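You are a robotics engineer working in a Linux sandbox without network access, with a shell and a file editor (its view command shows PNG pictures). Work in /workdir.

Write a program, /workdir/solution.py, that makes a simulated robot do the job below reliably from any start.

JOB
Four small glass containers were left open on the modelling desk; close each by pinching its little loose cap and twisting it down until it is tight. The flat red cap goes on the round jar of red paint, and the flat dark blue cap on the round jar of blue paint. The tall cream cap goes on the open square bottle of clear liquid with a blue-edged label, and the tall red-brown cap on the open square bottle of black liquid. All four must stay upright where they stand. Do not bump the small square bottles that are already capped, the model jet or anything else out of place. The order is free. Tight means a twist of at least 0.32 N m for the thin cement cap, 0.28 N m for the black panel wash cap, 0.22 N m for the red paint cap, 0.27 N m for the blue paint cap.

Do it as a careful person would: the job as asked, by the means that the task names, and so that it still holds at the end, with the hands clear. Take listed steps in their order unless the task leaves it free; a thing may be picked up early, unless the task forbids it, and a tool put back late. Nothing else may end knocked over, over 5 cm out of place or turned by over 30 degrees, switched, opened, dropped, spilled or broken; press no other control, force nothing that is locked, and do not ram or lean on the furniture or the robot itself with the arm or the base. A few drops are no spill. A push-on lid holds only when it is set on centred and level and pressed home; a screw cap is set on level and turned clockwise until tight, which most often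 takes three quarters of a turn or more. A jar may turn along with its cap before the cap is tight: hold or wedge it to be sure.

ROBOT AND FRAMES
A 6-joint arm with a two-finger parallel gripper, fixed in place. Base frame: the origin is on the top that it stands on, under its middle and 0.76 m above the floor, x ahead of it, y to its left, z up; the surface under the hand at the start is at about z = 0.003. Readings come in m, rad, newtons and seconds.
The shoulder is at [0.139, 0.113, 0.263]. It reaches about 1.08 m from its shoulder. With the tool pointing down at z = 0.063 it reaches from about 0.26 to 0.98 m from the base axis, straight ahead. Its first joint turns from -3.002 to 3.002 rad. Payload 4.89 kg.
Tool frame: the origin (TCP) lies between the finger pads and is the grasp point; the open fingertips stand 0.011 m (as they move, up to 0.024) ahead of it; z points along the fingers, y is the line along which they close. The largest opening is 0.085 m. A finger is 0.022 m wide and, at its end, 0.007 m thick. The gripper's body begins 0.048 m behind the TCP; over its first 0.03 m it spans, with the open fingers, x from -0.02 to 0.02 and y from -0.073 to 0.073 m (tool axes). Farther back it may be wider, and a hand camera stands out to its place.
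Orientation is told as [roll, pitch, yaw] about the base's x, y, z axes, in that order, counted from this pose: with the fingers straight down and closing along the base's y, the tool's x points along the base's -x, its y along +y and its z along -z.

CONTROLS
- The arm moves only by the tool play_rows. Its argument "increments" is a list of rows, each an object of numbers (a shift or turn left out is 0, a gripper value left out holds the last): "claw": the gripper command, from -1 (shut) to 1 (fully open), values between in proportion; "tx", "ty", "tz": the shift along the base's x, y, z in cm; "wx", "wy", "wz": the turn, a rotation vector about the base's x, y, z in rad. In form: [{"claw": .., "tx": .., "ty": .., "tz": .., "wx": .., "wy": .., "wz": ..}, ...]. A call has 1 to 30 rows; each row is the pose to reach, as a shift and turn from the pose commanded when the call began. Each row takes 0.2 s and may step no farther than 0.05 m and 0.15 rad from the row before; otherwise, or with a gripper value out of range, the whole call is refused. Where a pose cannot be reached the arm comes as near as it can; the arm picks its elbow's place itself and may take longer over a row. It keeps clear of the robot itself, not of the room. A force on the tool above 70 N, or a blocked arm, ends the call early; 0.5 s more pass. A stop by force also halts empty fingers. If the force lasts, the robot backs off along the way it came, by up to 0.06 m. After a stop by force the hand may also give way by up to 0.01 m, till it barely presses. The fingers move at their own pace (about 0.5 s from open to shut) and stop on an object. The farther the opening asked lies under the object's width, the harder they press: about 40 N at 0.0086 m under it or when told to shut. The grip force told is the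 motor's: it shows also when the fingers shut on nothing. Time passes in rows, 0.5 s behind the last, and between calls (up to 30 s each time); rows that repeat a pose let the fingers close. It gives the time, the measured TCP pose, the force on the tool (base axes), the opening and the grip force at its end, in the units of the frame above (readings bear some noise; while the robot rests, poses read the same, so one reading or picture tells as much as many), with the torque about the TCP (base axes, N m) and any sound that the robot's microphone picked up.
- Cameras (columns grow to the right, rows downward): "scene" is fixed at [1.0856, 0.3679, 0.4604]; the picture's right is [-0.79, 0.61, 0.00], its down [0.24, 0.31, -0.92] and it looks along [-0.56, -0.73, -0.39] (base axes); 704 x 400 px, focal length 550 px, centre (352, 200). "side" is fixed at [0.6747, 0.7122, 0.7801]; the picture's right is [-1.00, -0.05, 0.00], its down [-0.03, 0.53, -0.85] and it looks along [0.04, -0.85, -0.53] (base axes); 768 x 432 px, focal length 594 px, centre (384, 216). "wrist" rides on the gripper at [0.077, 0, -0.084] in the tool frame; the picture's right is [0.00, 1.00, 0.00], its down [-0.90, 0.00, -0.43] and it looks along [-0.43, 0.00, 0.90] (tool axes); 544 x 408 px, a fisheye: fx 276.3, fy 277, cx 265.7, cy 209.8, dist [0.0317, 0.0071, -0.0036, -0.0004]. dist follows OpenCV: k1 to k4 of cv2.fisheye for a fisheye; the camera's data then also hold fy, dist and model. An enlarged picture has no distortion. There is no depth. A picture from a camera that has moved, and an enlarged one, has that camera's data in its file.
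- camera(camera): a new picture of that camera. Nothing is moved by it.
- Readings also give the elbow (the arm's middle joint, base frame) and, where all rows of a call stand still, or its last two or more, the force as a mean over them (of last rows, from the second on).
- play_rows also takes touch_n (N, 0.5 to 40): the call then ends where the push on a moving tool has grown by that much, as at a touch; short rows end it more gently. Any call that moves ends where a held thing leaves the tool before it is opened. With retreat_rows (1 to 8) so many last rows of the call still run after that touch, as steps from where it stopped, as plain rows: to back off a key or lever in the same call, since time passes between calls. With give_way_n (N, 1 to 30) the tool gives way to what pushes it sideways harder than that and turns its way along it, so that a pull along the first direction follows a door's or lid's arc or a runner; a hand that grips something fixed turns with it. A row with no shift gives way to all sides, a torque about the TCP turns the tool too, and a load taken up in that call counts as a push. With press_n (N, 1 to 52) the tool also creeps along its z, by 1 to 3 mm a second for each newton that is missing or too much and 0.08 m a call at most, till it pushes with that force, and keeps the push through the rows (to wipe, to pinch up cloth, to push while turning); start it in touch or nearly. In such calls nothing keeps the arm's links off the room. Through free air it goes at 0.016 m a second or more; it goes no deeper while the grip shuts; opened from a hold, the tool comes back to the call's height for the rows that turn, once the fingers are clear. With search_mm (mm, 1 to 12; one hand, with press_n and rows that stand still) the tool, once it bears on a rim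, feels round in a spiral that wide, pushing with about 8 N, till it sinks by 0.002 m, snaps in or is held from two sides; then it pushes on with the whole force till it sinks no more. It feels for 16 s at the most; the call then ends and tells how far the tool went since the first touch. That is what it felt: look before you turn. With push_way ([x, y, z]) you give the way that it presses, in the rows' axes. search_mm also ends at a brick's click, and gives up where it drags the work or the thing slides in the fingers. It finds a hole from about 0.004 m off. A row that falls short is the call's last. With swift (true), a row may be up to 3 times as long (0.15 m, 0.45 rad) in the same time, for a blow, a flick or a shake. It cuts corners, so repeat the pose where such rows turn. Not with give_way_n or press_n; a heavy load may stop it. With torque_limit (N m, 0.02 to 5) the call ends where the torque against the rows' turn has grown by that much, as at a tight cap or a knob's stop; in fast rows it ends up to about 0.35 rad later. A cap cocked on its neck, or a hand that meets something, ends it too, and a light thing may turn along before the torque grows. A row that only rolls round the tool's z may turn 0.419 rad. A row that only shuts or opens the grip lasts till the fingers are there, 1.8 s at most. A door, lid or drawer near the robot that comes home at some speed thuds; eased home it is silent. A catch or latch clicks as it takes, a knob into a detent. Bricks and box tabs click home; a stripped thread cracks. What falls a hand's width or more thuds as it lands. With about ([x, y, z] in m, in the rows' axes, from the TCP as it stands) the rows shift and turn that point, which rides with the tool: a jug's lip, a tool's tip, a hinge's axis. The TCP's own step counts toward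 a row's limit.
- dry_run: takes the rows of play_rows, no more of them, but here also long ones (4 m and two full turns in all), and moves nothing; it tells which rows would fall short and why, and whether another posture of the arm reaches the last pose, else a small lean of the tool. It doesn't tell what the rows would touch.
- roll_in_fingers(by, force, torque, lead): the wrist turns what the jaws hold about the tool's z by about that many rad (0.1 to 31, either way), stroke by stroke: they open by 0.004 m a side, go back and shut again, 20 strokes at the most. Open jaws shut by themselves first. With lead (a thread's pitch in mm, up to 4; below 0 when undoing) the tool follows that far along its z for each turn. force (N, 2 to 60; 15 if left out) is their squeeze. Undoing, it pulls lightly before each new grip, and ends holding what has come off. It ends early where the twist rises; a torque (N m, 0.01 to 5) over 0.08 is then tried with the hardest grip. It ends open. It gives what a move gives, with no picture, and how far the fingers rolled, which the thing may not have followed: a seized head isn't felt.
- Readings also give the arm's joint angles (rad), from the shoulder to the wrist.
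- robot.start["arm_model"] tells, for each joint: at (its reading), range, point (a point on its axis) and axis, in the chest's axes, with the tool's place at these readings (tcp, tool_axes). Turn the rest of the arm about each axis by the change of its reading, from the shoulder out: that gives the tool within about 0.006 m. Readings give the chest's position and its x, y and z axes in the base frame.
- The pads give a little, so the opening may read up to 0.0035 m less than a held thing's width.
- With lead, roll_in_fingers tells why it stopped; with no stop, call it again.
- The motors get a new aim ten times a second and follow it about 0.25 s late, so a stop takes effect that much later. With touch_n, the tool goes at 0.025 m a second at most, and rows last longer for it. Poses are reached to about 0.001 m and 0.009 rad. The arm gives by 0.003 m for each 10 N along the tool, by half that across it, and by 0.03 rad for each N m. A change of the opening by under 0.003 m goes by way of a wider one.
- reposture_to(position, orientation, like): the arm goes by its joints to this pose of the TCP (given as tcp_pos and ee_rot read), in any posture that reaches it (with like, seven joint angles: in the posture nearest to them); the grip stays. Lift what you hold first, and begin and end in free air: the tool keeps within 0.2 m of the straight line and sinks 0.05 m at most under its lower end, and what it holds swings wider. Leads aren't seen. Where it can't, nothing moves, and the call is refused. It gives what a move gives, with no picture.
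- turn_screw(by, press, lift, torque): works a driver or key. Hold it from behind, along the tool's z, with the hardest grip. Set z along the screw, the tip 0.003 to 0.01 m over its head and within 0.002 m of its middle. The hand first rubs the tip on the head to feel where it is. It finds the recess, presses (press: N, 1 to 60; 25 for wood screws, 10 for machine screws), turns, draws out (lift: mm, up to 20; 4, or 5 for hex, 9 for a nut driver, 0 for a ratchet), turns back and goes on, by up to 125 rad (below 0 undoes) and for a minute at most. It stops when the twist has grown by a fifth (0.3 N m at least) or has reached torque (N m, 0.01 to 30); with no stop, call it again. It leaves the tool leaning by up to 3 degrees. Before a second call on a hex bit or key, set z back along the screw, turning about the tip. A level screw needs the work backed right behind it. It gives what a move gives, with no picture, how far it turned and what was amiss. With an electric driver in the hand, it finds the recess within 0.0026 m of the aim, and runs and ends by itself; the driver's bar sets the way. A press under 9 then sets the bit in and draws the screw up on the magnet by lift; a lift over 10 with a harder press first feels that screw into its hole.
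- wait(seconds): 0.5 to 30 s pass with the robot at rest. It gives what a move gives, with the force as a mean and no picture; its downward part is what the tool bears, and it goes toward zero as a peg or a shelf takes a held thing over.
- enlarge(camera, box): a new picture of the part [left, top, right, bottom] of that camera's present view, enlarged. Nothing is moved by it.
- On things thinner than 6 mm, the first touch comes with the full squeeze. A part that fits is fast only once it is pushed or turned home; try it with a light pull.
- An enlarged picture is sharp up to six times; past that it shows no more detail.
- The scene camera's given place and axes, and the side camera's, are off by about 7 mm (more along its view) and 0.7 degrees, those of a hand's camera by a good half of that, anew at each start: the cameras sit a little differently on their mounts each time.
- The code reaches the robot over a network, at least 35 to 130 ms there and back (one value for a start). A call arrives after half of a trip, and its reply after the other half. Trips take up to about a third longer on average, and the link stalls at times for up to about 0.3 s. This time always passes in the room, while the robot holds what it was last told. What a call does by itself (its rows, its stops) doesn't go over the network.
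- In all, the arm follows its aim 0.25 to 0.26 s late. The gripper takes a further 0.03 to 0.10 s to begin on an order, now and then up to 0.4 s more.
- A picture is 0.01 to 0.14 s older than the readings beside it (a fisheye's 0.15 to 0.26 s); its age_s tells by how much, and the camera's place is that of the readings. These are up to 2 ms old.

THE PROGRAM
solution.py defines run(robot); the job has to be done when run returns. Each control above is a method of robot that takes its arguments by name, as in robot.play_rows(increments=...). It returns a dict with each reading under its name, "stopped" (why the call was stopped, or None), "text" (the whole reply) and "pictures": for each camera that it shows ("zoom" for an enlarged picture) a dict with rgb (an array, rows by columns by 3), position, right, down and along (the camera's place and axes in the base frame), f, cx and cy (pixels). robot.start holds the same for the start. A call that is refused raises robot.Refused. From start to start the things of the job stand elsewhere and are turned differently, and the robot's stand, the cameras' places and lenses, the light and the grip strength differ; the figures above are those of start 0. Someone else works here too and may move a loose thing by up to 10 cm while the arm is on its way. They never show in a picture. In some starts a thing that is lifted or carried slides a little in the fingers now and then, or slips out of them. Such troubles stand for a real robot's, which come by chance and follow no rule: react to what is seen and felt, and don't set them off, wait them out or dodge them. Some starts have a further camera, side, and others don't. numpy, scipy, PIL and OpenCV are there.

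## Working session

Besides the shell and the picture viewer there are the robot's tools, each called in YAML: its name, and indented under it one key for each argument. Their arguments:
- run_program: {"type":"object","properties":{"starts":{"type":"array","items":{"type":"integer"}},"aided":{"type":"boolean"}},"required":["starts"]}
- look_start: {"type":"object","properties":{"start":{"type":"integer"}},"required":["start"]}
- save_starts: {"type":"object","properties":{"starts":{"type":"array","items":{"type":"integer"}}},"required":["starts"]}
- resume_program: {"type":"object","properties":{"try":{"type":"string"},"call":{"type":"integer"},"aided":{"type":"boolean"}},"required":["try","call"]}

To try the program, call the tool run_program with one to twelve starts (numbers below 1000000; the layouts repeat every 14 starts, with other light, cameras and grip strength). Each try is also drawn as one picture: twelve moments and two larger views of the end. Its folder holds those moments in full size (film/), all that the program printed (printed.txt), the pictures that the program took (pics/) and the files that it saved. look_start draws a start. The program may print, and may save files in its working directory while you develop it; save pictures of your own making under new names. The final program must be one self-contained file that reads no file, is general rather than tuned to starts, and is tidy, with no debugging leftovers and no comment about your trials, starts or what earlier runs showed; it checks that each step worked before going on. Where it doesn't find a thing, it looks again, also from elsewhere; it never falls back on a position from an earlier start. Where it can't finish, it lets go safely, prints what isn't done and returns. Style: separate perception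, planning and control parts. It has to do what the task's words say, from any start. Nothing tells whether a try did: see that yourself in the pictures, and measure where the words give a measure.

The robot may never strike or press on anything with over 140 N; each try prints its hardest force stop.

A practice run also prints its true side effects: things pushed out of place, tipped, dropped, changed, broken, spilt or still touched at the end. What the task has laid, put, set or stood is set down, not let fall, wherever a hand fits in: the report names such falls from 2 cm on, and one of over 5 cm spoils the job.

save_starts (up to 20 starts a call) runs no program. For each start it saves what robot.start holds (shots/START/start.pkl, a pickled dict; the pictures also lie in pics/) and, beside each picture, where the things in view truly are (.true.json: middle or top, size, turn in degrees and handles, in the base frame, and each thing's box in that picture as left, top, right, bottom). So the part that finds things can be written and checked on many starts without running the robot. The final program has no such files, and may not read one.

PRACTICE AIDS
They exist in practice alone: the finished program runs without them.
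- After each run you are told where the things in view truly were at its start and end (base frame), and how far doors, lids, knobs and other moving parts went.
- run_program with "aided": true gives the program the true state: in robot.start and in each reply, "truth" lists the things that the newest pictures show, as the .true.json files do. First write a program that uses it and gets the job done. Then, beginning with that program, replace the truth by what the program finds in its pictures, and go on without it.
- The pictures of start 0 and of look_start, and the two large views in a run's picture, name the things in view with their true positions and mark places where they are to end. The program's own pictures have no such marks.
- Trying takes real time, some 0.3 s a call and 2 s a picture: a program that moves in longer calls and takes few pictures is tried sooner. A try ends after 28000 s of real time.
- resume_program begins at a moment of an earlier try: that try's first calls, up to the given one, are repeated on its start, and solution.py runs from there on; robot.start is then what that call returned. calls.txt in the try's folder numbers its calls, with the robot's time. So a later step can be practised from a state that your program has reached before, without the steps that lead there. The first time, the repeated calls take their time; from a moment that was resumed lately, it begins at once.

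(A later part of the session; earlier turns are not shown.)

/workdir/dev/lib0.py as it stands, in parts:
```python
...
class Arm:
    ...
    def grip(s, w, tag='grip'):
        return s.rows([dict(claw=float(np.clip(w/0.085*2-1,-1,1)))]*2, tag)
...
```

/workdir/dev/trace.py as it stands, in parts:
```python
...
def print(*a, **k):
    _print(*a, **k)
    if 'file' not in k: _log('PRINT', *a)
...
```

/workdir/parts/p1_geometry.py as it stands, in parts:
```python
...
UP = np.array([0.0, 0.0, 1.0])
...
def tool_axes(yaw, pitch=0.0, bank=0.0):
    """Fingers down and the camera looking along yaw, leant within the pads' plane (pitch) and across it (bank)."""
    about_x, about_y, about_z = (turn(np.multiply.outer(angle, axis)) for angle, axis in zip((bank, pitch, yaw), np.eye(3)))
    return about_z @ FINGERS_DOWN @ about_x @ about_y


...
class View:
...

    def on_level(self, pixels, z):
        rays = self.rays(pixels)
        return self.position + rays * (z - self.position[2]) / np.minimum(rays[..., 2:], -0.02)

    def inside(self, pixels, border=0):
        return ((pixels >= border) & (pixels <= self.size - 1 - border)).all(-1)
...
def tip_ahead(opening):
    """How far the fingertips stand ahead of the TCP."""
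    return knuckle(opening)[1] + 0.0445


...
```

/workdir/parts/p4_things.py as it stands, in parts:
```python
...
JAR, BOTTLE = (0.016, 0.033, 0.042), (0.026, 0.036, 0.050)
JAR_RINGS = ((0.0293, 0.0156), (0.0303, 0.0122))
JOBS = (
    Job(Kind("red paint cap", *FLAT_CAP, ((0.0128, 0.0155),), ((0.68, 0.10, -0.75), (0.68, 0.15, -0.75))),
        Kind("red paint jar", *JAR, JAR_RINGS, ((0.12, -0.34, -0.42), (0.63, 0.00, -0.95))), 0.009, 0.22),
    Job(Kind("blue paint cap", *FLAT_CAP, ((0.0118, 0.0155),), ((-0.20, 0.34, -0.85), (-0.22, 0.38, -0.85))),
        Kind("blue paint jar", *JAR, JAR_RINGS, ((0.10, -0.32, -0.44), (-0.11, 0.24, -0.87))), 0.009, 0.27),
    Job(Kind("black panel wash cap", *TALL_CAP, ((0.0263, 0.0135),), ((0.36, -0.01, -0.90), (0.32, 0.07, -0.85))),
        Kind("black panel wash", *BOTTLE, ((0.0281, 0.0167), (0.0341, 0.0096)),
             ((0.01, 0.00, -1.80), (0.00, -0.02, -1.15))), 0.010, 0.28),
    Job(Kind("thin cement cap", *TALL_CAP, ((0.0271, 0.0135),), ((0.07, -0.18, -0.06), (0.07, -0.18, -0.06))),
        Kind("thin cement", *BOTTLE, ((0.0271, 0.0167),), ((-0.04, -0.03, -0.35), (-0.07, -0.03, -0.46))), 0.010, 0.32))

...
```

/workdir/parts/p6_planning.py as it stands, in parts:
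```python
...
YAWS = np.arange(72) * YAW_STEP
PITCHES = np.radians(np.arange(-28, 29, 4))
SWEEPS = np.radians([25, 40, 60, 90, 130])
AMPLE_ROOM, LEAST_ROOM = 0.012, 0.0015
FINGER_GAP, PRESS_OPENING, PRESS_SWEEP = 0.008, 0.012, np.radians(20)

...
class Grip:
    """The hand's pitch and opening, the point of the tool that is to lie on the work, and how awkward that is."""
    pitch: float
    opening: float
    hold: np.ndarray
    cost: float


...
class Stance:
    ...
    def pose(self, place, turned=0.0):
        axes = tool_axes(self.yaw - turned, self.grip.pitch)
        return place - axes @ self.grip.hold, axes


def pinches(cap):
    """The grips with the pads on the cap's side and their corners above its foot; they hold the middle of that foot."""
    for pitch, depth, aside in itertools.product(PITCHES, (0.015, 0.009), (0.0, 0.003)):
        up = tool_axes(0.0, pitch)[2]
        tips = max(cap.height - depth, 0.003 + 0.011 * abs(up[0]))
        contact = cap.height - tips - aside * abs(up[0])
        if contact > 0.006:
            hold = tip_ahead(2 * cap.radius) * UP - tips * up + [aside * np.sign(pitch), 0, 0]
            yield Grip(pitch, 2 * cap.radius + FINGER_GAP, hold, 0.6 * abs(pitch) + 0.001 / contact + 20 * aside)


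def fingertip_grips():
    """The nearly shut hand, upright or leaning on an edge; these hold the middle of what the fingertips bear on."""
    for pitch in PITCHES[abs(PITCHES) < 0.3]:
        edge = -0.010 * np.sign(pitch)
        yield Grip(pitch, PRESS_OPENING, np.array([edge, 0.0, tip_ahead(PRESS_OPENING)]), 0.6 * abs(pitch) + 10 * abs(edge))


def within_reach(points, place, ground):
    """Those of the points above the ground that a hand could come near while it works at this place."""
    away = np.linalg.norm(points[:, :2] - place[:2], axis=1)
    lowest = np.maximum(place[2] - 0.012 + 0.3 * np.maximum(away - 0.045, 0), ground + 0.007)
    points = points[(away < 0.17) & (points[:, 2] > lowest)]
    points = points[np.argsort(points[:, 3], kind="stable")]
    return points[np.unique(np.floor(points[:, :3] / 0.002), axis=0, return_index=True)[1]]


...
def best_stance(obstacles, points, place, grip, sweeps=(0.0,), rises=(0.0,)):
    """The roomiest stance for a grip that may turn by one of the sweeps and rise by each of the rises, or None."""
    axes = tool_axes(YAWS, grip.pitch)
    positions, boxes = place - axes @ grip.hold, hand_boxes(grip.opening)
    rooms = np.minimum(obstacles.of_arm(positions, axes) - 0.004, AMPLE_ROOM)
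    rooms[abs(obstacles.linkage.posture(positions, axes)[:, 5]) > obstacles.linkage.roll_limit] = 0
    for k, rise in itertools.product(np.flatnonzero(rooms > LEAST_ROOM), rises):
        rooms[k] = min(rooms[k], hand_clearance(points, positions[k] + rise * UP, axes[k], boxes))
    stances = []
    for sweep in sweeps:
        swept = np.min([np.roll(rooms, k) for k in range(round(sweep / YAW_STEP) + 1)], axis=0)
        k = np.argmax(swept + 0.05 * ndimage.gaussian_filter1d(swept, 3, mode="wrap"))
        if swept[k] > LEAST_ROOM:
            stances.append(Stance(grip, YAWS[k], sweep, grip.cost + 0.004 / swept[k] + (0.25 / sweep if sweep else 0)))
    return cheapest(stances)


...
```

```bash
cd /workdir; echo ------; cat dev/trace.py; echo -----; cat dev/e17.py; echo ----; cat dev/tight.py dev/seton.py dev/sum.sh
```

```text
------


# ---- dev tracing ----
import time as _time, inspect as _inspect, pickle as _pickle
np.set_printoptions(precision=1, suppress=True, linewidth=200)
_T = {}
_state = {'t': 0, 'n': 0}
class _Spy:
    def __init__(s, r): s.r = r; s.start = r.start; s.Refused = r.Refused
    def __getattr__(s, n):
        def call(**k):
            rep = getattr(s.r, n)(**k); _state['n'] += 1; _state['t'] = rep.get('time', _state['t']); _state['rep'] = rep
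            for t in rep.get('truth', []) or []:
                o = _T.get(t['name'])
                if o and np.linalg.norm(np.subtract(o['centre'], t['centre'])) > 0.006 and t['name'] in [j.container.name for j in JOBS]: _log('TRUE MOVE', t['name'], o['centre'], t['centre'])
                _T[t['name']] = t
            for l in rep['text'].split('\n'):
                if 'sound' in l or 'heard' in l or 'micro' in l: _log('SOUND', l)
            return rep
        return call
def _log(*a):
    with open('trace.txt', 'a') as f: print('[%d %.0f]' % (_state['n'], _state['t']), *a, file=f)
def _err(kind, foot):
    t = _T.get(kind.name)
    return None if t is None or foot is None else (foot - at_height(t['centre'], t['foot_top_z'][0])) * 1000
def _wrap(cls, name, after):
    f = getattr(cls, name) if cls else globals()[name]
    def g(*a, **k):
        r = f(*a, **k); after(r, *a); return r
    if cls: setattr(cls, name, g)
    else: globals()[name] = g
_st = lambda s: s and 'yaw %.0f pitch %.0f sweep %.0f hold %s cost %.2f' % (*np.degrees([s.yaw, s.grip.pitch, s.sweep]), s.grip.hold * 1000, s.cost)
def _caller():
    return [f.function for f in _inspect.stack(0)[2:7] if f.function not in ('g', '<lambda>', '_ramp', '_play', '_after_play')][:2]
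def _after_play(r, s, *a):
    w = _caller()
    if r or w[0] in ('press', 'twist', 'feel_for_hole', 'set_opening'):
        _log('   ', w[0], 'p', s.position * 1000, 'roll %.0f' % np.degrees(s.posture()[5]), 'F', s.force, 'w', s.width, (r or '')[:50])
    if w[0] == 'feel_for_hole': _log(_state['rep']['text'][:300])
_wrap(Arm, '_play', _after_play)
_wrap(Scout, 'find_room', lambda r, s: _log('lamp', s.lamp * 1000, 'mat', s.mat * 1000, len(r)))
def _after_survey(r, s):
    _log('survey', len(s.views), 'lamp', s.lamp * 1000, 'wall', s.wall * 1000, 'mount', s.eye.correction * 1000, 'level', s.mat[2], len(s.cloud)); np.save('cloud.npy', s.cloud.astype(np.float32))
_wrap(Scout, 'survey', _after_survey)
_wrap(None, 'fit_in_space', lambda r, v, k, near: _log('fit', k.name, len(v), r[0] * 1000, 'match %.2f' % r[1], 'err', _err(k, r[0])))
_wrap(None, 'fit_on_level', lambda r, v, k, near: len(v) == 1 and _log('glance', k.name, (r[0] - near) * 1000, 'match %.2f' % r[1], 'err', _err(k, near)))
_wrap(Capper, '_descend', lambda r, s, st, place: _log('down', _st(st)))
_wrap(Capper, '_track', lambda r, s, job, st: _log('  gap %.1f' % (r * 1000), s.scout.places[job.cap] * 1000))
_wrap(Capper, '_touch_down', lambda r, s, st, place: _log('  touch', r * 1000, 'above aim %.1f' % ((r - place)[2] * 1000)))
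_HELD = []
def _held(s, job, stance, tag):
    cap = job.cap; arm = s.arm
    foot = arm.position + arm.axes @ s.carried.hold
    v = s.scout.eye.close(foot + cap.height * 0.7 * UP, 0.03, True)
    t = _T.get(cap.name)
    _HELD.append((tag, cap.name, v.rgb, {k: x for k, x in v.__dict__.items() if k not in ('rgb', 'clear')}, arm.position, arm.axes, foot, t))
    _pickle.dump(_HELD, open('held.pkl', 'wb'))
    if t: _log('held', tag, cap.name, 'true-est in tool axes', arm.axes.T @ (np.array(t['centre']) - foot - cap.height / 2 * UP) * 1000, 'zspan %.1f' % (np.diff(t['foot_top_z'])[0] * 1000))
_wrap(Capper, '_pick', lambda r, s, job: (_state.__setitem__('job', job), _held(s, job, None, 'picked')))
_wrap(Capper, '_hover', lambda r, s, *a: s.carried and _held(s, _state['job'], None, 'hover'))
_print = print
def print(*a, **k):
    _print(*a, **k)
    if 'file' not in k: _log('PRINT', *a)
_run = run
def run(robot):
    t = _time.process_time()
    try: _run(_Spy(robot))
    finally: _log('cpu %.0f' % (_time.process_time() - t), 'rss', __import__('resource').getrusage(0).ru_maxrss // 1024)
-----


np.set_printoptions(precision=1, suppress=True, linewidth=200)
def run(robot):
    arm = Arm(robot)
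    orig = arm._read
    def rd(rep):
        arm.torque = np.array(rep['ft_torque'])
        st = rep.get('stopped') or ''
        if st and 'torque grew' not in st and 'changed by' not in st: print('      STOP', st[:150], rep['force'])
        return orig(rep)
    arm._read = rd
    def tr():
        T = {t['name']: t for t in robot.camera(camera='wrist')['truth']}
        j, c = T['blue paint jar'], T.get('blue paint cap')
        return j, c
    print(arm.position, arm.width)
    def turn_of(t): return [v for k, v in t.items() if 'turn' in k or 'yaw' in k][0]
    arm.opening = 0.04
    arm.move(arm.position + 0.04 * UP, arm.axes)
    arm.set_opening(0.0)
    def cop(pivot):
        F, T = arm.force, arm.torque; rz = pivot[2] - arm.position[2]
        return arm.position[:2] + np.array([(rz * F[0] - T[1]) / F[2], (T[0] + rz * F[1]) / F[2]])
    for yaw, bank, limits in ((0, 4, (0.365, 0.30, 0.315, 0.33)), (0, 0, (0.30, 0.315, 0.33)), (70, 12, (0.30, 0.315, 0.33)), (70, -2, (0.30, 0.315))):
        axes = tool_axes(np.radians(yaw), 0.0, np.radians(bank))
        hold = np.array([0, 0.0, tip_ahead(0.0)])
        for lim in limits:
            j, c = tr()
            top = at_height(j['centre'], 0.049)
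            p = top - axes @ hold
            arm.move(p + 0.02 * UP, axes); arm.settle(p + 0.02 * UP, axes)
            j, c = tr(); j0, c0 = turn_of(j), turn_of(c)
            arm.feel_toward(p + 0.004 * UP, axes, 0.005); arm.settle(p + 0.004 * UP, axes)
            arm.feel_toward(p - 0.005 * UP, axes, 0.0015)
            pivot = arm.position + arm.axes @ hold; z0 = arm.position[2]
            arm.press(63, pivot)
            print('yaw', yaw, 'bank', bank, 'lim', lim, 'touch %.1f sunk %.1f' % (pivot[2] * 1000, (z0 - arm.position[2]) * 1000), 'F', arm.force, 'w', arm.width, 'cop', (cop(pivot) - top[:2]) * 1000, 'tilt', np.degrees(turn_between(axes, arm.axes)), elbow(robot, arm))
            a0 = arm.axes
            hit = arm.twist(pivot, np.radians(20), 0.12, lim)
            print('    hit', hit, 'turned %.1f' % -np.degrees(turn_between(a0, arm.axes)[2]), 'F', arm.force, 'w', arm.width, 'cop', (cop(pivot) - top[:2]) * 1000 if not hit else '')
            arm.relieve(pivot); arm.lift_off(0.02)
            j2, c2 = tr()
            print('    jar turned', (j0 - turn_of(j2)) % 360, 'cap turned', (c0 - turn_of(c2)) % 360, 'moved', (np.array(j2['centre']) - j['centre']) * 1000)
def elbow(robot, arm): return ''
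----
import sys,re,numpy as np
def vec(s,k): 
    m=re.search(k+r' \[([^\]]*)\]',s); return np.array(m.group(1).split(),float)
for d in sys.argv[1:]:
    L=open(d+'/trace.txt').read().split('\n'); print('==',d)
    on=False
    for i,l in enumerate(L):
        if ' down ' in l:
            on='sweep 20 ' in l
            if on: st=re.search(r'yaw (\S+) pitch (\S+)',l).groups(); last=None; first=None
        if not on: continue
        if 'touch' in l and 'above' in l: t=vec(l,'touch'); first=vec(L[i-1],' p')
        if ' press p' in l: last=l
        if ' twist p' in l:
            r0=float(re.search(r'roll (\S+)',last).group(1)); r1=float(re.search(r'roll (\S+)',l).group(1))
            g=next((x for x in L[i:] if 'glance' in x),'')
            nm=re.search(r'glance (\w+ \w+)',g).group(1) if g else ''
            print(l.split(']')[0][1:].split()[0],'%-11s'%nm,'y%s p%s'%st,'sunk %.1f'%(first[2]-vec(last,' p')[2]),'F',vec(last,'F').round().astype(int),'w%.1f'%(1e3*float(re.search(r' w (\S+)',last).group(1))),'turn %d'%(r1-r0),
              'HIT' if 'torque' in l else ('slip F%s'%vec(l,'F').round().astype(int)+l.split(' w ')[1][6:40]), 'moved',vec(g,'cap')[:2] if g else '')
import sys,re,numpy as np
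def vec(s,k): 
    m=re.search(k+r' \[([^\]]*)\]',s); return np.array(m.group(1).split(),float)
for d in sys.argv[1:]:
    L=open(d+'/trace.txt').read().split('\n'); print('==',d)
    for i,l in enumerate(L):
        if 'held hover' not in l: continue
        nm=l.split()[4]; off=vec(l,'axes'); j=next(k for k in range(i,len(L)) if 'touch [' in L[k])
        st=re.search(r'pitch (\S+) sweep (\S+)',next(x for x in L[i:] if ' down ' in x)).groups()
        t=vec(L[j],'touch')[2]-off[2]; z0=vec(L[j-1],' p')[2]; out=[]; strokes=[]; 
        k=j+1
        while 'gap' not in L[k] and 'PRINT' not in L[k]:
            if ' p [' in L[k]: out.append(('S' if 'hole' in L[k] else 'p')+'%.1f'%(z0-vec(L[k],' p')[2]))
            k+=1
        last=None
        while k<len(L) and ' fit ' not in L[k]:
            if ' press p' in L[k]: last=L[k]
            if ' twist p' in L[k]:
                r=lambda s: float(re.search(r'roll (\S+)',s).group(1))
                strokes.append('%d%s'%(r(L[k])-r(last),'!' if 'torque' in L[k] else ''))
            k+=1
        print('%-5s'%nm,'p%s'%st[0],'true touch-rim %.1f'%(t-(45 if nm in('red','blue') else 53)),' '.join(out),'|',' '.join(strokes),'| gap',re.findall(r'gap (\S+)',' '.join(L[j:k]))[-1])
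for d in "$@"; do echo "== $d"; grep -h -E "held (picked|hover)|SOUND|TRUE MOVE|PRINT.*(cut|turns|not|moved|met|room|way|slip)|cpu" $d/trace.txt | sed 's/true-est in tool axes//; s/ paint cap//; s/ panel wash cap//; s/thin cement cap/cream/; s/held //; s/zspan/h/; s/^\[[0-9]* [0-9]*\]//; s/picked/P/; s/hover [a-z]*/H/' | tr -s ' ' | tr '\n' ';' | head -c 900; echo; done
```

```bash
cd /workdir && cat > /tmp/b.py <<'E'
import glob,re,numpy as np,collections
D=collections.defaultdict(list)
for f in sorted(glob.glob('runs/02[23]*/trace.txt')):
    for l in open(f):
        m=re.search(r'fit (.*) (\d) \[([^\]]*)\] match (\S+) err \[([^\]]*)\]',l)
        if m and float(m[4])>0.4:
            z=float(m[3].split()[2]); e=np.array(m[5].split(),float)
            if abs(e).max()<6: D[m[1],z>20].append(np.r_[e,float(m[4])])
for k,v in sorted(D.items()):
    v=np.array(v); print(k,len(v),'mean',v.mean(0).round(2),'sd',v.std(0).round(2),'z range',v[:,2].min(),v[:,2].max(),'min match',v[:,3].min())
E
python /tmp/b.py | head -c 3000; python dev/seton.py runs/023* | head -c 5000
```

```text
('black panel wash', False) 9 mean [ 0.27  0.   -0.58  0.7 ] sd [0.29 0.58 0.32 0.02] z range -1.0 0.0 min match 0.66
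('black panel wash cap', False) 9 mean [ 0.46  0.   -1.98  0.74] sd [0.41 0.56 0.41 0.02] z range -2.5 -1.2 min match 0.71
('black panel wash cap', True) 9 mean [ 0.28  0.03 -0.83  0.68] sd [0.27 0.64 0.54 0.03] z range -2.0 -0.2 min match 0.63
('blue paint cap', False) 9 mean [ 0.24 -0.19 -0.46  0.74] sd [0.39 0.49 0.59 0.01] z range -1.6 0.4 min match 0.72
('blue paint cap', True) 11 mean [ 0.23  0.25 -0.82  0.71] sd [0.47 0.59 0.45 0.03] z range -1.7 0.1 min match 0.65
('blue paint jar', False) 9 mean [ 0.16 -0.11 -0.86  0.75] sd [0.28 0.53 0.43 0.01] z range -1.6 -0.1 min match 0.72
('red paint cap', False) 9 mean [ 0.1  -0.19 -0.78  0.81] sd [0.39 0.59 0.43 0.01] z range -1.4 -0.1 min match 0.79
('red paint cap', True) 13 mean [ 0.22  0.22 -1.59  0.71] sd [0.39 0.69 0.44 0.03] z range -2.1 -0.7 min match 0.67
('red paint jar', False) 9 mean [ 0.21 -0.1  -0.52  0.76] sd [0.3  0.52 0.66 0.02] z range -1.7 0.4 min match 0.73
('thin cement', False) 9 mean [ 0.3  -0.1  -0.67  0.64] sd [0.3  0.55 0.82 0.03] z range -2.4 0.5 min match 0.59
('thin cement cap', False) 9 mean [ 0.57  0.56 -0.67  0.82] sd [0.32 0.53 0.31 0.02] z range -1.1 -0.2 min match 0.78
('thin cement cap', True) 9 mean [ 0.36  0.18 -1.74  0.54] sd [0.68 0.64 0.55 0.03] z range -2.4 -0.5 min match 0.49
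== runs/023_start0
thin  p-24 true touch-rim 0.4 p3.9 p4.0 | 141 140 141 141 3! 1! | gap 2.9
red   p-8 true touch-rim -0.1 p0.3 S5.3 | 60 59 59 59 60 45! | gap 0.2
black p-4 true touch-rim -3.7 p0.0 | 60 61 61 61 61 61 61 61 39! | gap -0.0
blue  p-4 true touch-rim 0.4 p0.1 S5.4 | 132 133 84! | gap 0.7
== runs/023_start10
thin  p-24 true touch-rim -0.5 p4.1 p4.0 | 97 97 97 97 97 76! | gap -3.0
blue  p-8 true touch-rim -5.6 p0.1 p-0.1 | 62 62 62 62 62 46! | gap -1.2
red   p0 true touch-rim -0.2 p5.1 p5.2 | 90 90 90 75! | gap -1.1
black p0 true touch-rim -4.5 p0.0 | 130 130 130 130 2! | gap -0.3
== runs/023_start13
red   p-4 true touch-rim -2.3 p0.3 p0.3 | 2! 5! | gap -5.6
thin  p-24 true touch-rim -4.2 p0.1 p0.1 | 139 140 139 140! | gap -1.0
blue  p-8 true touch-rim -0.6 p0.1 S4.8 | 133 134 87! | gap -1.0
black p0 true touch-rim -4.2 p0.1 | 129 131 130 127! | gap -2.1
== runs/023_start3
thin  p-20 true touch-rim -4.3 p0.1 p0.1 | 139 139 139 138! 0! | gap 1.2
red   p0 true touch-rim -5.3 p0.4 p0.4 | 130 130 88! | gap -3.9
black p0 true touch-rim -0.1 p3.9 p4.0 | 129 130 130 130 8! | gap -2.6
blue  p0 true touch-rim -1.0 p5.0 p5.2 p5.2 | 130 130 83! | gap -1.9
== runs/023_start4
thin  p-24 true touch-rim 1.2 p0.0 p4.1 p4.2 p4.2 | 65 65 65 65 66 66 66 65 53! | gap -0.2
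blue  p-12 true touch-rim -5.2 p0.2 p0.2 | 62 63 63 63 62 47! | gap 0.1
red   p-4 true touch-rim -0.6 p4.9 p5.1 | 92 91 91 74! | gap -2.2
black p0 true touch-rim -4.3 p0.1 | 90 90 90 90 90 68! | gap -6.3
== runs/023_start5
thin  p-24 true touch-rim -3.9 p0.0 p0.1 | 141 141 106! 140 | gap -0.1
red   p12 true touch-rim -0.1 p0.4 S5.2 | 37 37 37 36 37 37 37 36 24! | gap -3.2
black p8 true touch-rim -3.4 p0.1 p0.1 | 84 85 84 85 85 64! | gap -0.9
blue  p-4 true touch-rim -4.7 p0.1 p0.1 | 132 132 85! 2! | gap 2.0
== runs/023_start6
red   p-12 true touch-rim -0.7 p4.9 p5.4 p5.4 | 41 41 42 41 41 42 41 41 23! | gap -1.2
thin  p-28 true touch-rim -0.9 p0.1 p0.1 S4.3 | 142 142 141 142! | gap 0.3
blue  p-8 true touch-rim 0.3 p5.2 p5.2 p5.3 | 62 62 62 62 61 46! | gap -0.4
black p0 true touch-rim -0.5 p3.8 p3.8 | 129 130 130 127! | gap -0.5
== runs/023_start8
thin  p-8 true touch-rim 0.2 p3.9 p3.9 | 134 134 134 129! | gap -0.5
red   p0 true touch-rim -5.4 p0.2 | 90 90 90 73! | gap -0.2
blue  p-4 true touch-rim -5.5 p0.1 p0.1 | 132 132 82! | gap -1.0
black p0 true touch-rim -4.2 p0.1 | 130 130 130 130 6! | gap 0.7
== runs/023_start9
thin  p-20 true touch-rim -4.2 p0.0 p0.0 | 140 140 139 139 1! 0! | gap 1.7
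blue  p0 true touch-rim -5.8 p0.1 p0.2 | 60 60 60 60 60 44! 1! | gap 1.9
red   p0 true touch-rim -0.2 p0.4 S5.5 | 90 90 90 74! 2! | gap 2.4
black p0 true touch-rim -3.9 p0.0 p0.0 | 90 90 90 89 91 68! | gap -0.9
```

```bash
cd /workdir && mkdir -p old && cp -r parts old/parts_ctx4 && python - <<'E'
import re
def sub(path, old, new, count=1):
    s=open(path).read(); assert s.count(old)>=1, (path, old); open(path,'w').write(s.replace(old,new) if count==0 else s.replace(old,new,count))
p='parts/p4_things.py'
sub(p,'JAR_RINGS = ((0.0293, 0.0156), (0.0303, 0.0122))','JAR_RINGS = ((0.0286, 0.0156), (0.0296, 0.0122))')
sub(p,'((0.0128, 0.0155),)','((0.0116, 0.0155),)')
sub(p,'((0.0118, 0.0155),)','((0.0112, 0.0155),)')
sub(p,'((0.0263, 0.0135),)','((0.0249, 0.0135),)')
sub(p,'((0.0271, 0.0135),)','((0.0259, 0.0135),)')
sub(p,'((0.0281, 0.0167), (0.0341, 0.0096))','((0.0275, 0.0167), (0.0335, 0.0096))')
sub(p,'((0.0271, 0.0167),)','((0.0264, 0.0167),)')

p='parts/p6_planning.py'
sub(p,'''PITCHES = np.radians(np.arange(-28, 29, 4))
''','''PITCHES = np.radians(np.arange(-28, 29, 4))
BANKS = np.radians(np.arange(-12, 13, 2))
''')
sub(p,'FINGER_GAP, PRESS_OPENING, PRESS_SWEEP = 0.008, 0.012, np.radians(20)','FINGER_GAP, PRESS_SWEEP = 0.008, np.radians(20)')
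sub(p,'''    """The hand's pitch and opening, the point of the tool that is to lie on the work, and how awkward that is."""
    pitch: float
''','''    """The hand's lean and opening, the point of the tool that is to lie on the work, and how awkward that is."""
    pitch: float
    bank: float
''')
sub(p,'axes = tool_axes(self.yaw - turned, self.grip.pitch)','axes = tool_axes(self.yaw - turned, self.grip.pitch, self.grip.bank)')
sub(p,'yield Grip(pitch, 2 * cap.radius + FINGER_GAP,','yield Grip(pitch, 0.0, 2 * cap.radius + FINGER_GAP,')
s=open(p).read()
a=s.index('def fingertip_grips'); b=s.index('def within_reach')
s=s[:a]+'''def fingertip_grips():
    """The shut hand, upright or banked round the edge where its tips meet; these hold the middle of that edge."""
    return [Grip(0.0, bank, 0.0, tip_ahead(0.0) * UP, 1.5 * abs(bank)) for bank in BANKS]


'''+s[b:]
open(p,'w').write(s)
sub(p,'axes = tool_axes(YAWS, grip.pitch)','axes = tool_axes(YAWS, grip.pitch, grip.bank)')

p='parts/p1_geometry.py'
sub(p,'''    def on_level(self, pixels, z):
        rays = self.rays(pixels)
        return self.position + rays * (z - self.position[2]) / np.minimum(rays[..., 2:], -0.02)

''','')
E
grep -n "on_level" parts/*.py | head; cat parts/p2_room.py
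```

```text
parts/p4_things.py:128:def fit_on_level(views, kind, near):
parts/p4_things.py:140:    fits = [fit_on_level(views, kind, near + k * step * UP) for k in range(-7, 8)]
parts/p4_things.py:142:    return fit_on_level(views, kind, fits[best][0] + step * vertex(*[match for _, match in fits[best - 1:best + 2]]) * UP)
parts/p8_task.py:140:        seen, match = fit_on_level([self.eye.close(foot + kind.rings[0][0] * UP, 0.045)], kind, foot)
# ======================================================================================
# Perception of the room: the desk lamp and the work mat
# ======================================================================================

# The shape of the lamp, about the spot under its shade: two arms of twin rods, and the shade.
LAMP_JOINTS = np.array([(-0.196, -0.332, 0.020), (-0.234, -0.209, 0.497), (-0.046, 0.034, 0.307)])
ROD_RADIUS = 0.0053
ROD_OFFSET = np.array([0.0062, 0.0015, 0.0])
SHADE_AXIS = np.array([(0.0, 0.052, 0.300), (0.0, -0.050, 0.260)])
SHADE_PROFILE = ((0.0, 0.027), (0.2, 0.029), (0.35, 0.046), (0.5, 0.060), (0.7, 0.074), (0.85, 0.081), (1.0, 0.086))


def shade_surface(per_ring, rings):
    """Points on the lamp's shade and their outward directions, in the lamp's own frame."""
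    back, rim = SHADE_AXIS
    axis, shares = unit(rim - back), np.linspace(0, 1, rings)
    radii = np.interp(shares, *np.transpose(SHADE_PROFILE))
    slopes = np.gradient(radii, shares * np.linalg.norm(rim - back))
    parts = []
    for share, radius, slope in [*zip(shares, radii, slopes), (0, radii[0], 2), (1, radii[-1], -0.6), (1, radii[-1], -2.5)]:
        points, outward = circle(back + share * (rim - back), radius, per_ring, axis)
        parts.append((points, unit(outward - slope * axis)))
    return tuple(np.vstack(part) for part in zip(*parts))


def lamp_surface():
    """Points all over the lamp, in its own frame."""
    rods = [circle(centre + side * ROD_OFFSET, ROD_RADIUS, 8, unit(b - a))[0]
            for a, b in zip(LAMP_JOINTS, LAMP_JOINTS[1:]) for centre in np.linspace(a, b, 80) for side in (-1, 1)]
    knobs = [circle(joint + [side, 0, 0], 0.012, 12, np.eye(3)[0])[0] for joint in LAMP_JOINTS for side in (-0.014, 0.014)]
    return np.vstack(rods + knobs + [shade_surface(90, 21)[0]])


def placed(points, places, shift=1.0):
    """The points at each of the places (x, y, yaw)."""
    x, y, yaw = np.atleast_2d(places).T[:, :, None]
    c, s = np.cos(yaw), np.sin(yaw)
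    return np.stack(np.broadcast_arrays(c * points[:, 0] - s * points[:, 1] + shift * x,
                                        s * points[:, 0] + c * points[:, 1] + shift * y, points[:, 2]), -1)


def darkness(view):
    """How black each pixel is, and whether it shows the room."""
    value = view.rgb.max(2).astype(np.float32)
    level = np.log(value + 6) - np.log(np.percentile(value, 90))
    dark = np.dstack([np.clip((-0.6 - level) / 1.0, 0, 1), view.clear]).astype(np.float32)
    dark[[0, -1], :, 1] = dark[:, [0, -1], 1] = 0
    return dark


def lamp_outline(view, places, count):
    """For each place, points on the lamp's outline in this view and the outward directions there."""
    points, outward = (placed(part, places, shift) for part, shift in zip(shade_surface(count, 9), (1.0, 0.0)))
    facing = dot(unit(view.position - points), outward)
    grazing = np.argpartition(abs(facing), count, axis=1)[:, :count, None]
    parts = [(np.take_along_axis(points, grazing, 1), np.take_along_axis(outward, grazing, 1))]
    for a, b in zip(LAMP_JOINTS, LAMP_JOINTS[1:]):
        centres = placed(np.linspace(a, b, count // 3 + 2)[1:-1], places)
        aside = unit(np.cross(placed(np.array([b - a]), places, 0.0), centres - view.position))
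        half = ROD_RADIUS + abs(dot(aside, placed(ROD_OFFSET[None], places, 0.0)))[..., None]
        parts += [(centres + side * half * aside, side * aside) for side in (-1, 1)]
    return (np.concatenate(part, 1) for part in zip(*parts))


def lamp_match(view, dark, places, count, reach, shifts):
    """How well the lamp at each place explains the black shapes in a view that may be off by any of the shifts."""
    points, outward = lamp_outline(view, places, count)
    inner, outer = (view.project(points + step * outward) for step in (-min(reach, ROD_RADIUS), reach))
    scores = []
    for shift in shifts:
        (within, inner_clear), (beyond, outer_clear) = (np.moveaxis(sample(dark, p + shift), -1, 0) for p in (inner, outer))
        evidence = inner_clear * (outer_clear * (within - beyond) + 0.4 * (within - 1.2))
        scores.append(evidence.mean(1) - 0.0004 * shift @ shift)
    return np.max(scores, axis=0)


def best_lamp_place(views, places, stages):
    """Narrows the places down in stages of (outline points, reach, shift step, kept places, step to their neighbours)."""
    darks = [darkness(view) for view in views]
    neighbours = np.array(list(itertools.product((-1, 0, 1), repeat=3))) * [1, 1, 3]
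    for count, reach, shift_step, kept, step in stages:
        shifts = level_grid(np.zeros(3), 12.5, shift_step)[..., :2].reshape(-1, 2)
        shifts = shifts[np.linalg.norm(shifts, axis=1) < 13]
        scores = np.concatenate([sum(lamp_match(view, dark, batch, count, reach, shifts) for view, dark in zip(views, darks))
                                 for batch in np.array_split(places, len(places) // 500 + 1)])
        best = np.argsort(-scores)[:kept]
        places = np.unique((places[best, None] + step * neighbours).reshape(-1, 3).round(5), axis=0)
    return places[0], scores.max()


def wall_behind(places):
    """For places of the lamp, the plane (normal, offset) just behind its foot, which is clamped to the desk's back edge."""
    normal = heading(np.atleast_2d(places)[:, 2] + np.pi / 2)
    return np.c_[normal, 0.02 - dot(normal, placed(LAMP_JOINTS[:1], places)[:, 0])]


def find_lamp(views, mat, mat_yaw):
    """The rough place (x, y, yaw) of the black desk lamp, which stands about square to the mat, or None."""
    spots = level_grid(at_height(mat, SHADE_AXIS[:, 2].mean()), 0.8, 0.02).reshape(-1, 3)
    black, light = np.zeros((2, len(spots)), bool)
    for view in views:
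        pixels = view.project(spots)
        dark, clear = sample(cv2.blur(darkness(view), (15, 15)), pixels).T
        black |= view.inside(pixels) & (dark > 0.75)
        light |= view.inside(pixels) & (dark < 0.05) & (clear > 0.99) & (view.dist is None)
    yaws = mat_yaw + np.radians(np.add.outer(np.arange(0, 360, 90), np.arange(-8, 9, 4))).ravel()
    places = np.array([(x, y, yaw) for x, y, _ in spots[black & ~light] for yaw in yaws]).reshape(-1, 3)
    places = places[(wall_behind(places) @ np.array([[0, 0, 0, 1], [*mat, 1]]).T > 0.2).all(1)]
    if not len(places):
        return None
    place, match = best_lamp_place(views, places, ((18, 0.014, 8, 150, 0.009), (24, 0.008, 4, 30, 0.005),
                                                   (36, 0.005, 3, 10, 0.003), (48, 0.004, 2, 1, 0.0)))
    return place if match > 0.1 else None


def refine_lamp(views, rough):
    """The place of the lamp near a rough one, from views whose poses are exact."""
    places = rough + np.array(list(itertools.product(np.arange(-3, 4), repeat=3))) * [0.008, 0.008, 0.024]
    return best_lamp_place(views, places, ((24, 0.008, 13, 20, 0.004), (48, 0.005, 13, 10, 0.002),
                                           (60, 0.004, 13, 5, 0.001), (60, 0.004, 13, 1, 0.0)))[0]


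def mat_mask(view):
    hue, saturation, value = cv2.cvtColor(cv2.GaussianBlur(view.rgb, (0, 0), 1), cv2.COLOR_RGB2HSV).transpose(2, 0, 1)
    return (hue > 98) & (hue < 122) & (saturation > 150) & (value > 50)


def find_mat(views, desk_level):
    """The middle of the blue work mat and the direction of its long side."""
    cell = 0.01
    grid = np.stack(np.meshgrid(np.arange(-0.3, 1.3, cell), np.arange(-1.0, 1.0, cell), [desk_level], indexing="ij"), -1)[:, :, 0]
    blue = np.zeros(grid.shape[:2], bool)
    for view in views:
        pixels = view.project(grid)
        blue |= view.inside(pixels) & (sample(mat_mask(view).astype(np.float32), pixels) > 0.5)
    labels, count = ndimage.label(ndimage.binary_closing(blue, iterations=2))
    if not count:
        return None
    sizes = np.bincount(labels.ravel())[1:]
    if sizes.max() * cell ** 2 < 0.012:
        return None
    largest = grid[labels == sizes.argmax() + 1].mean(0)
    parts = [k + 1 for k, size in enumerate(sizes)
             if size > 0.15 * sizes.max() and np.linalg.norm(grid[labels == k + 1].mean(0) - largest) < 0.35]
    middle, sides, degrees = cv2.minAreaRect(grid[np.isin(labels, parts)][:, :2].astype(np.float32))
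    return at_height(middle, desk_level), np.radians(degrees + (90 if sides[1] > sides[0] else 0))
```

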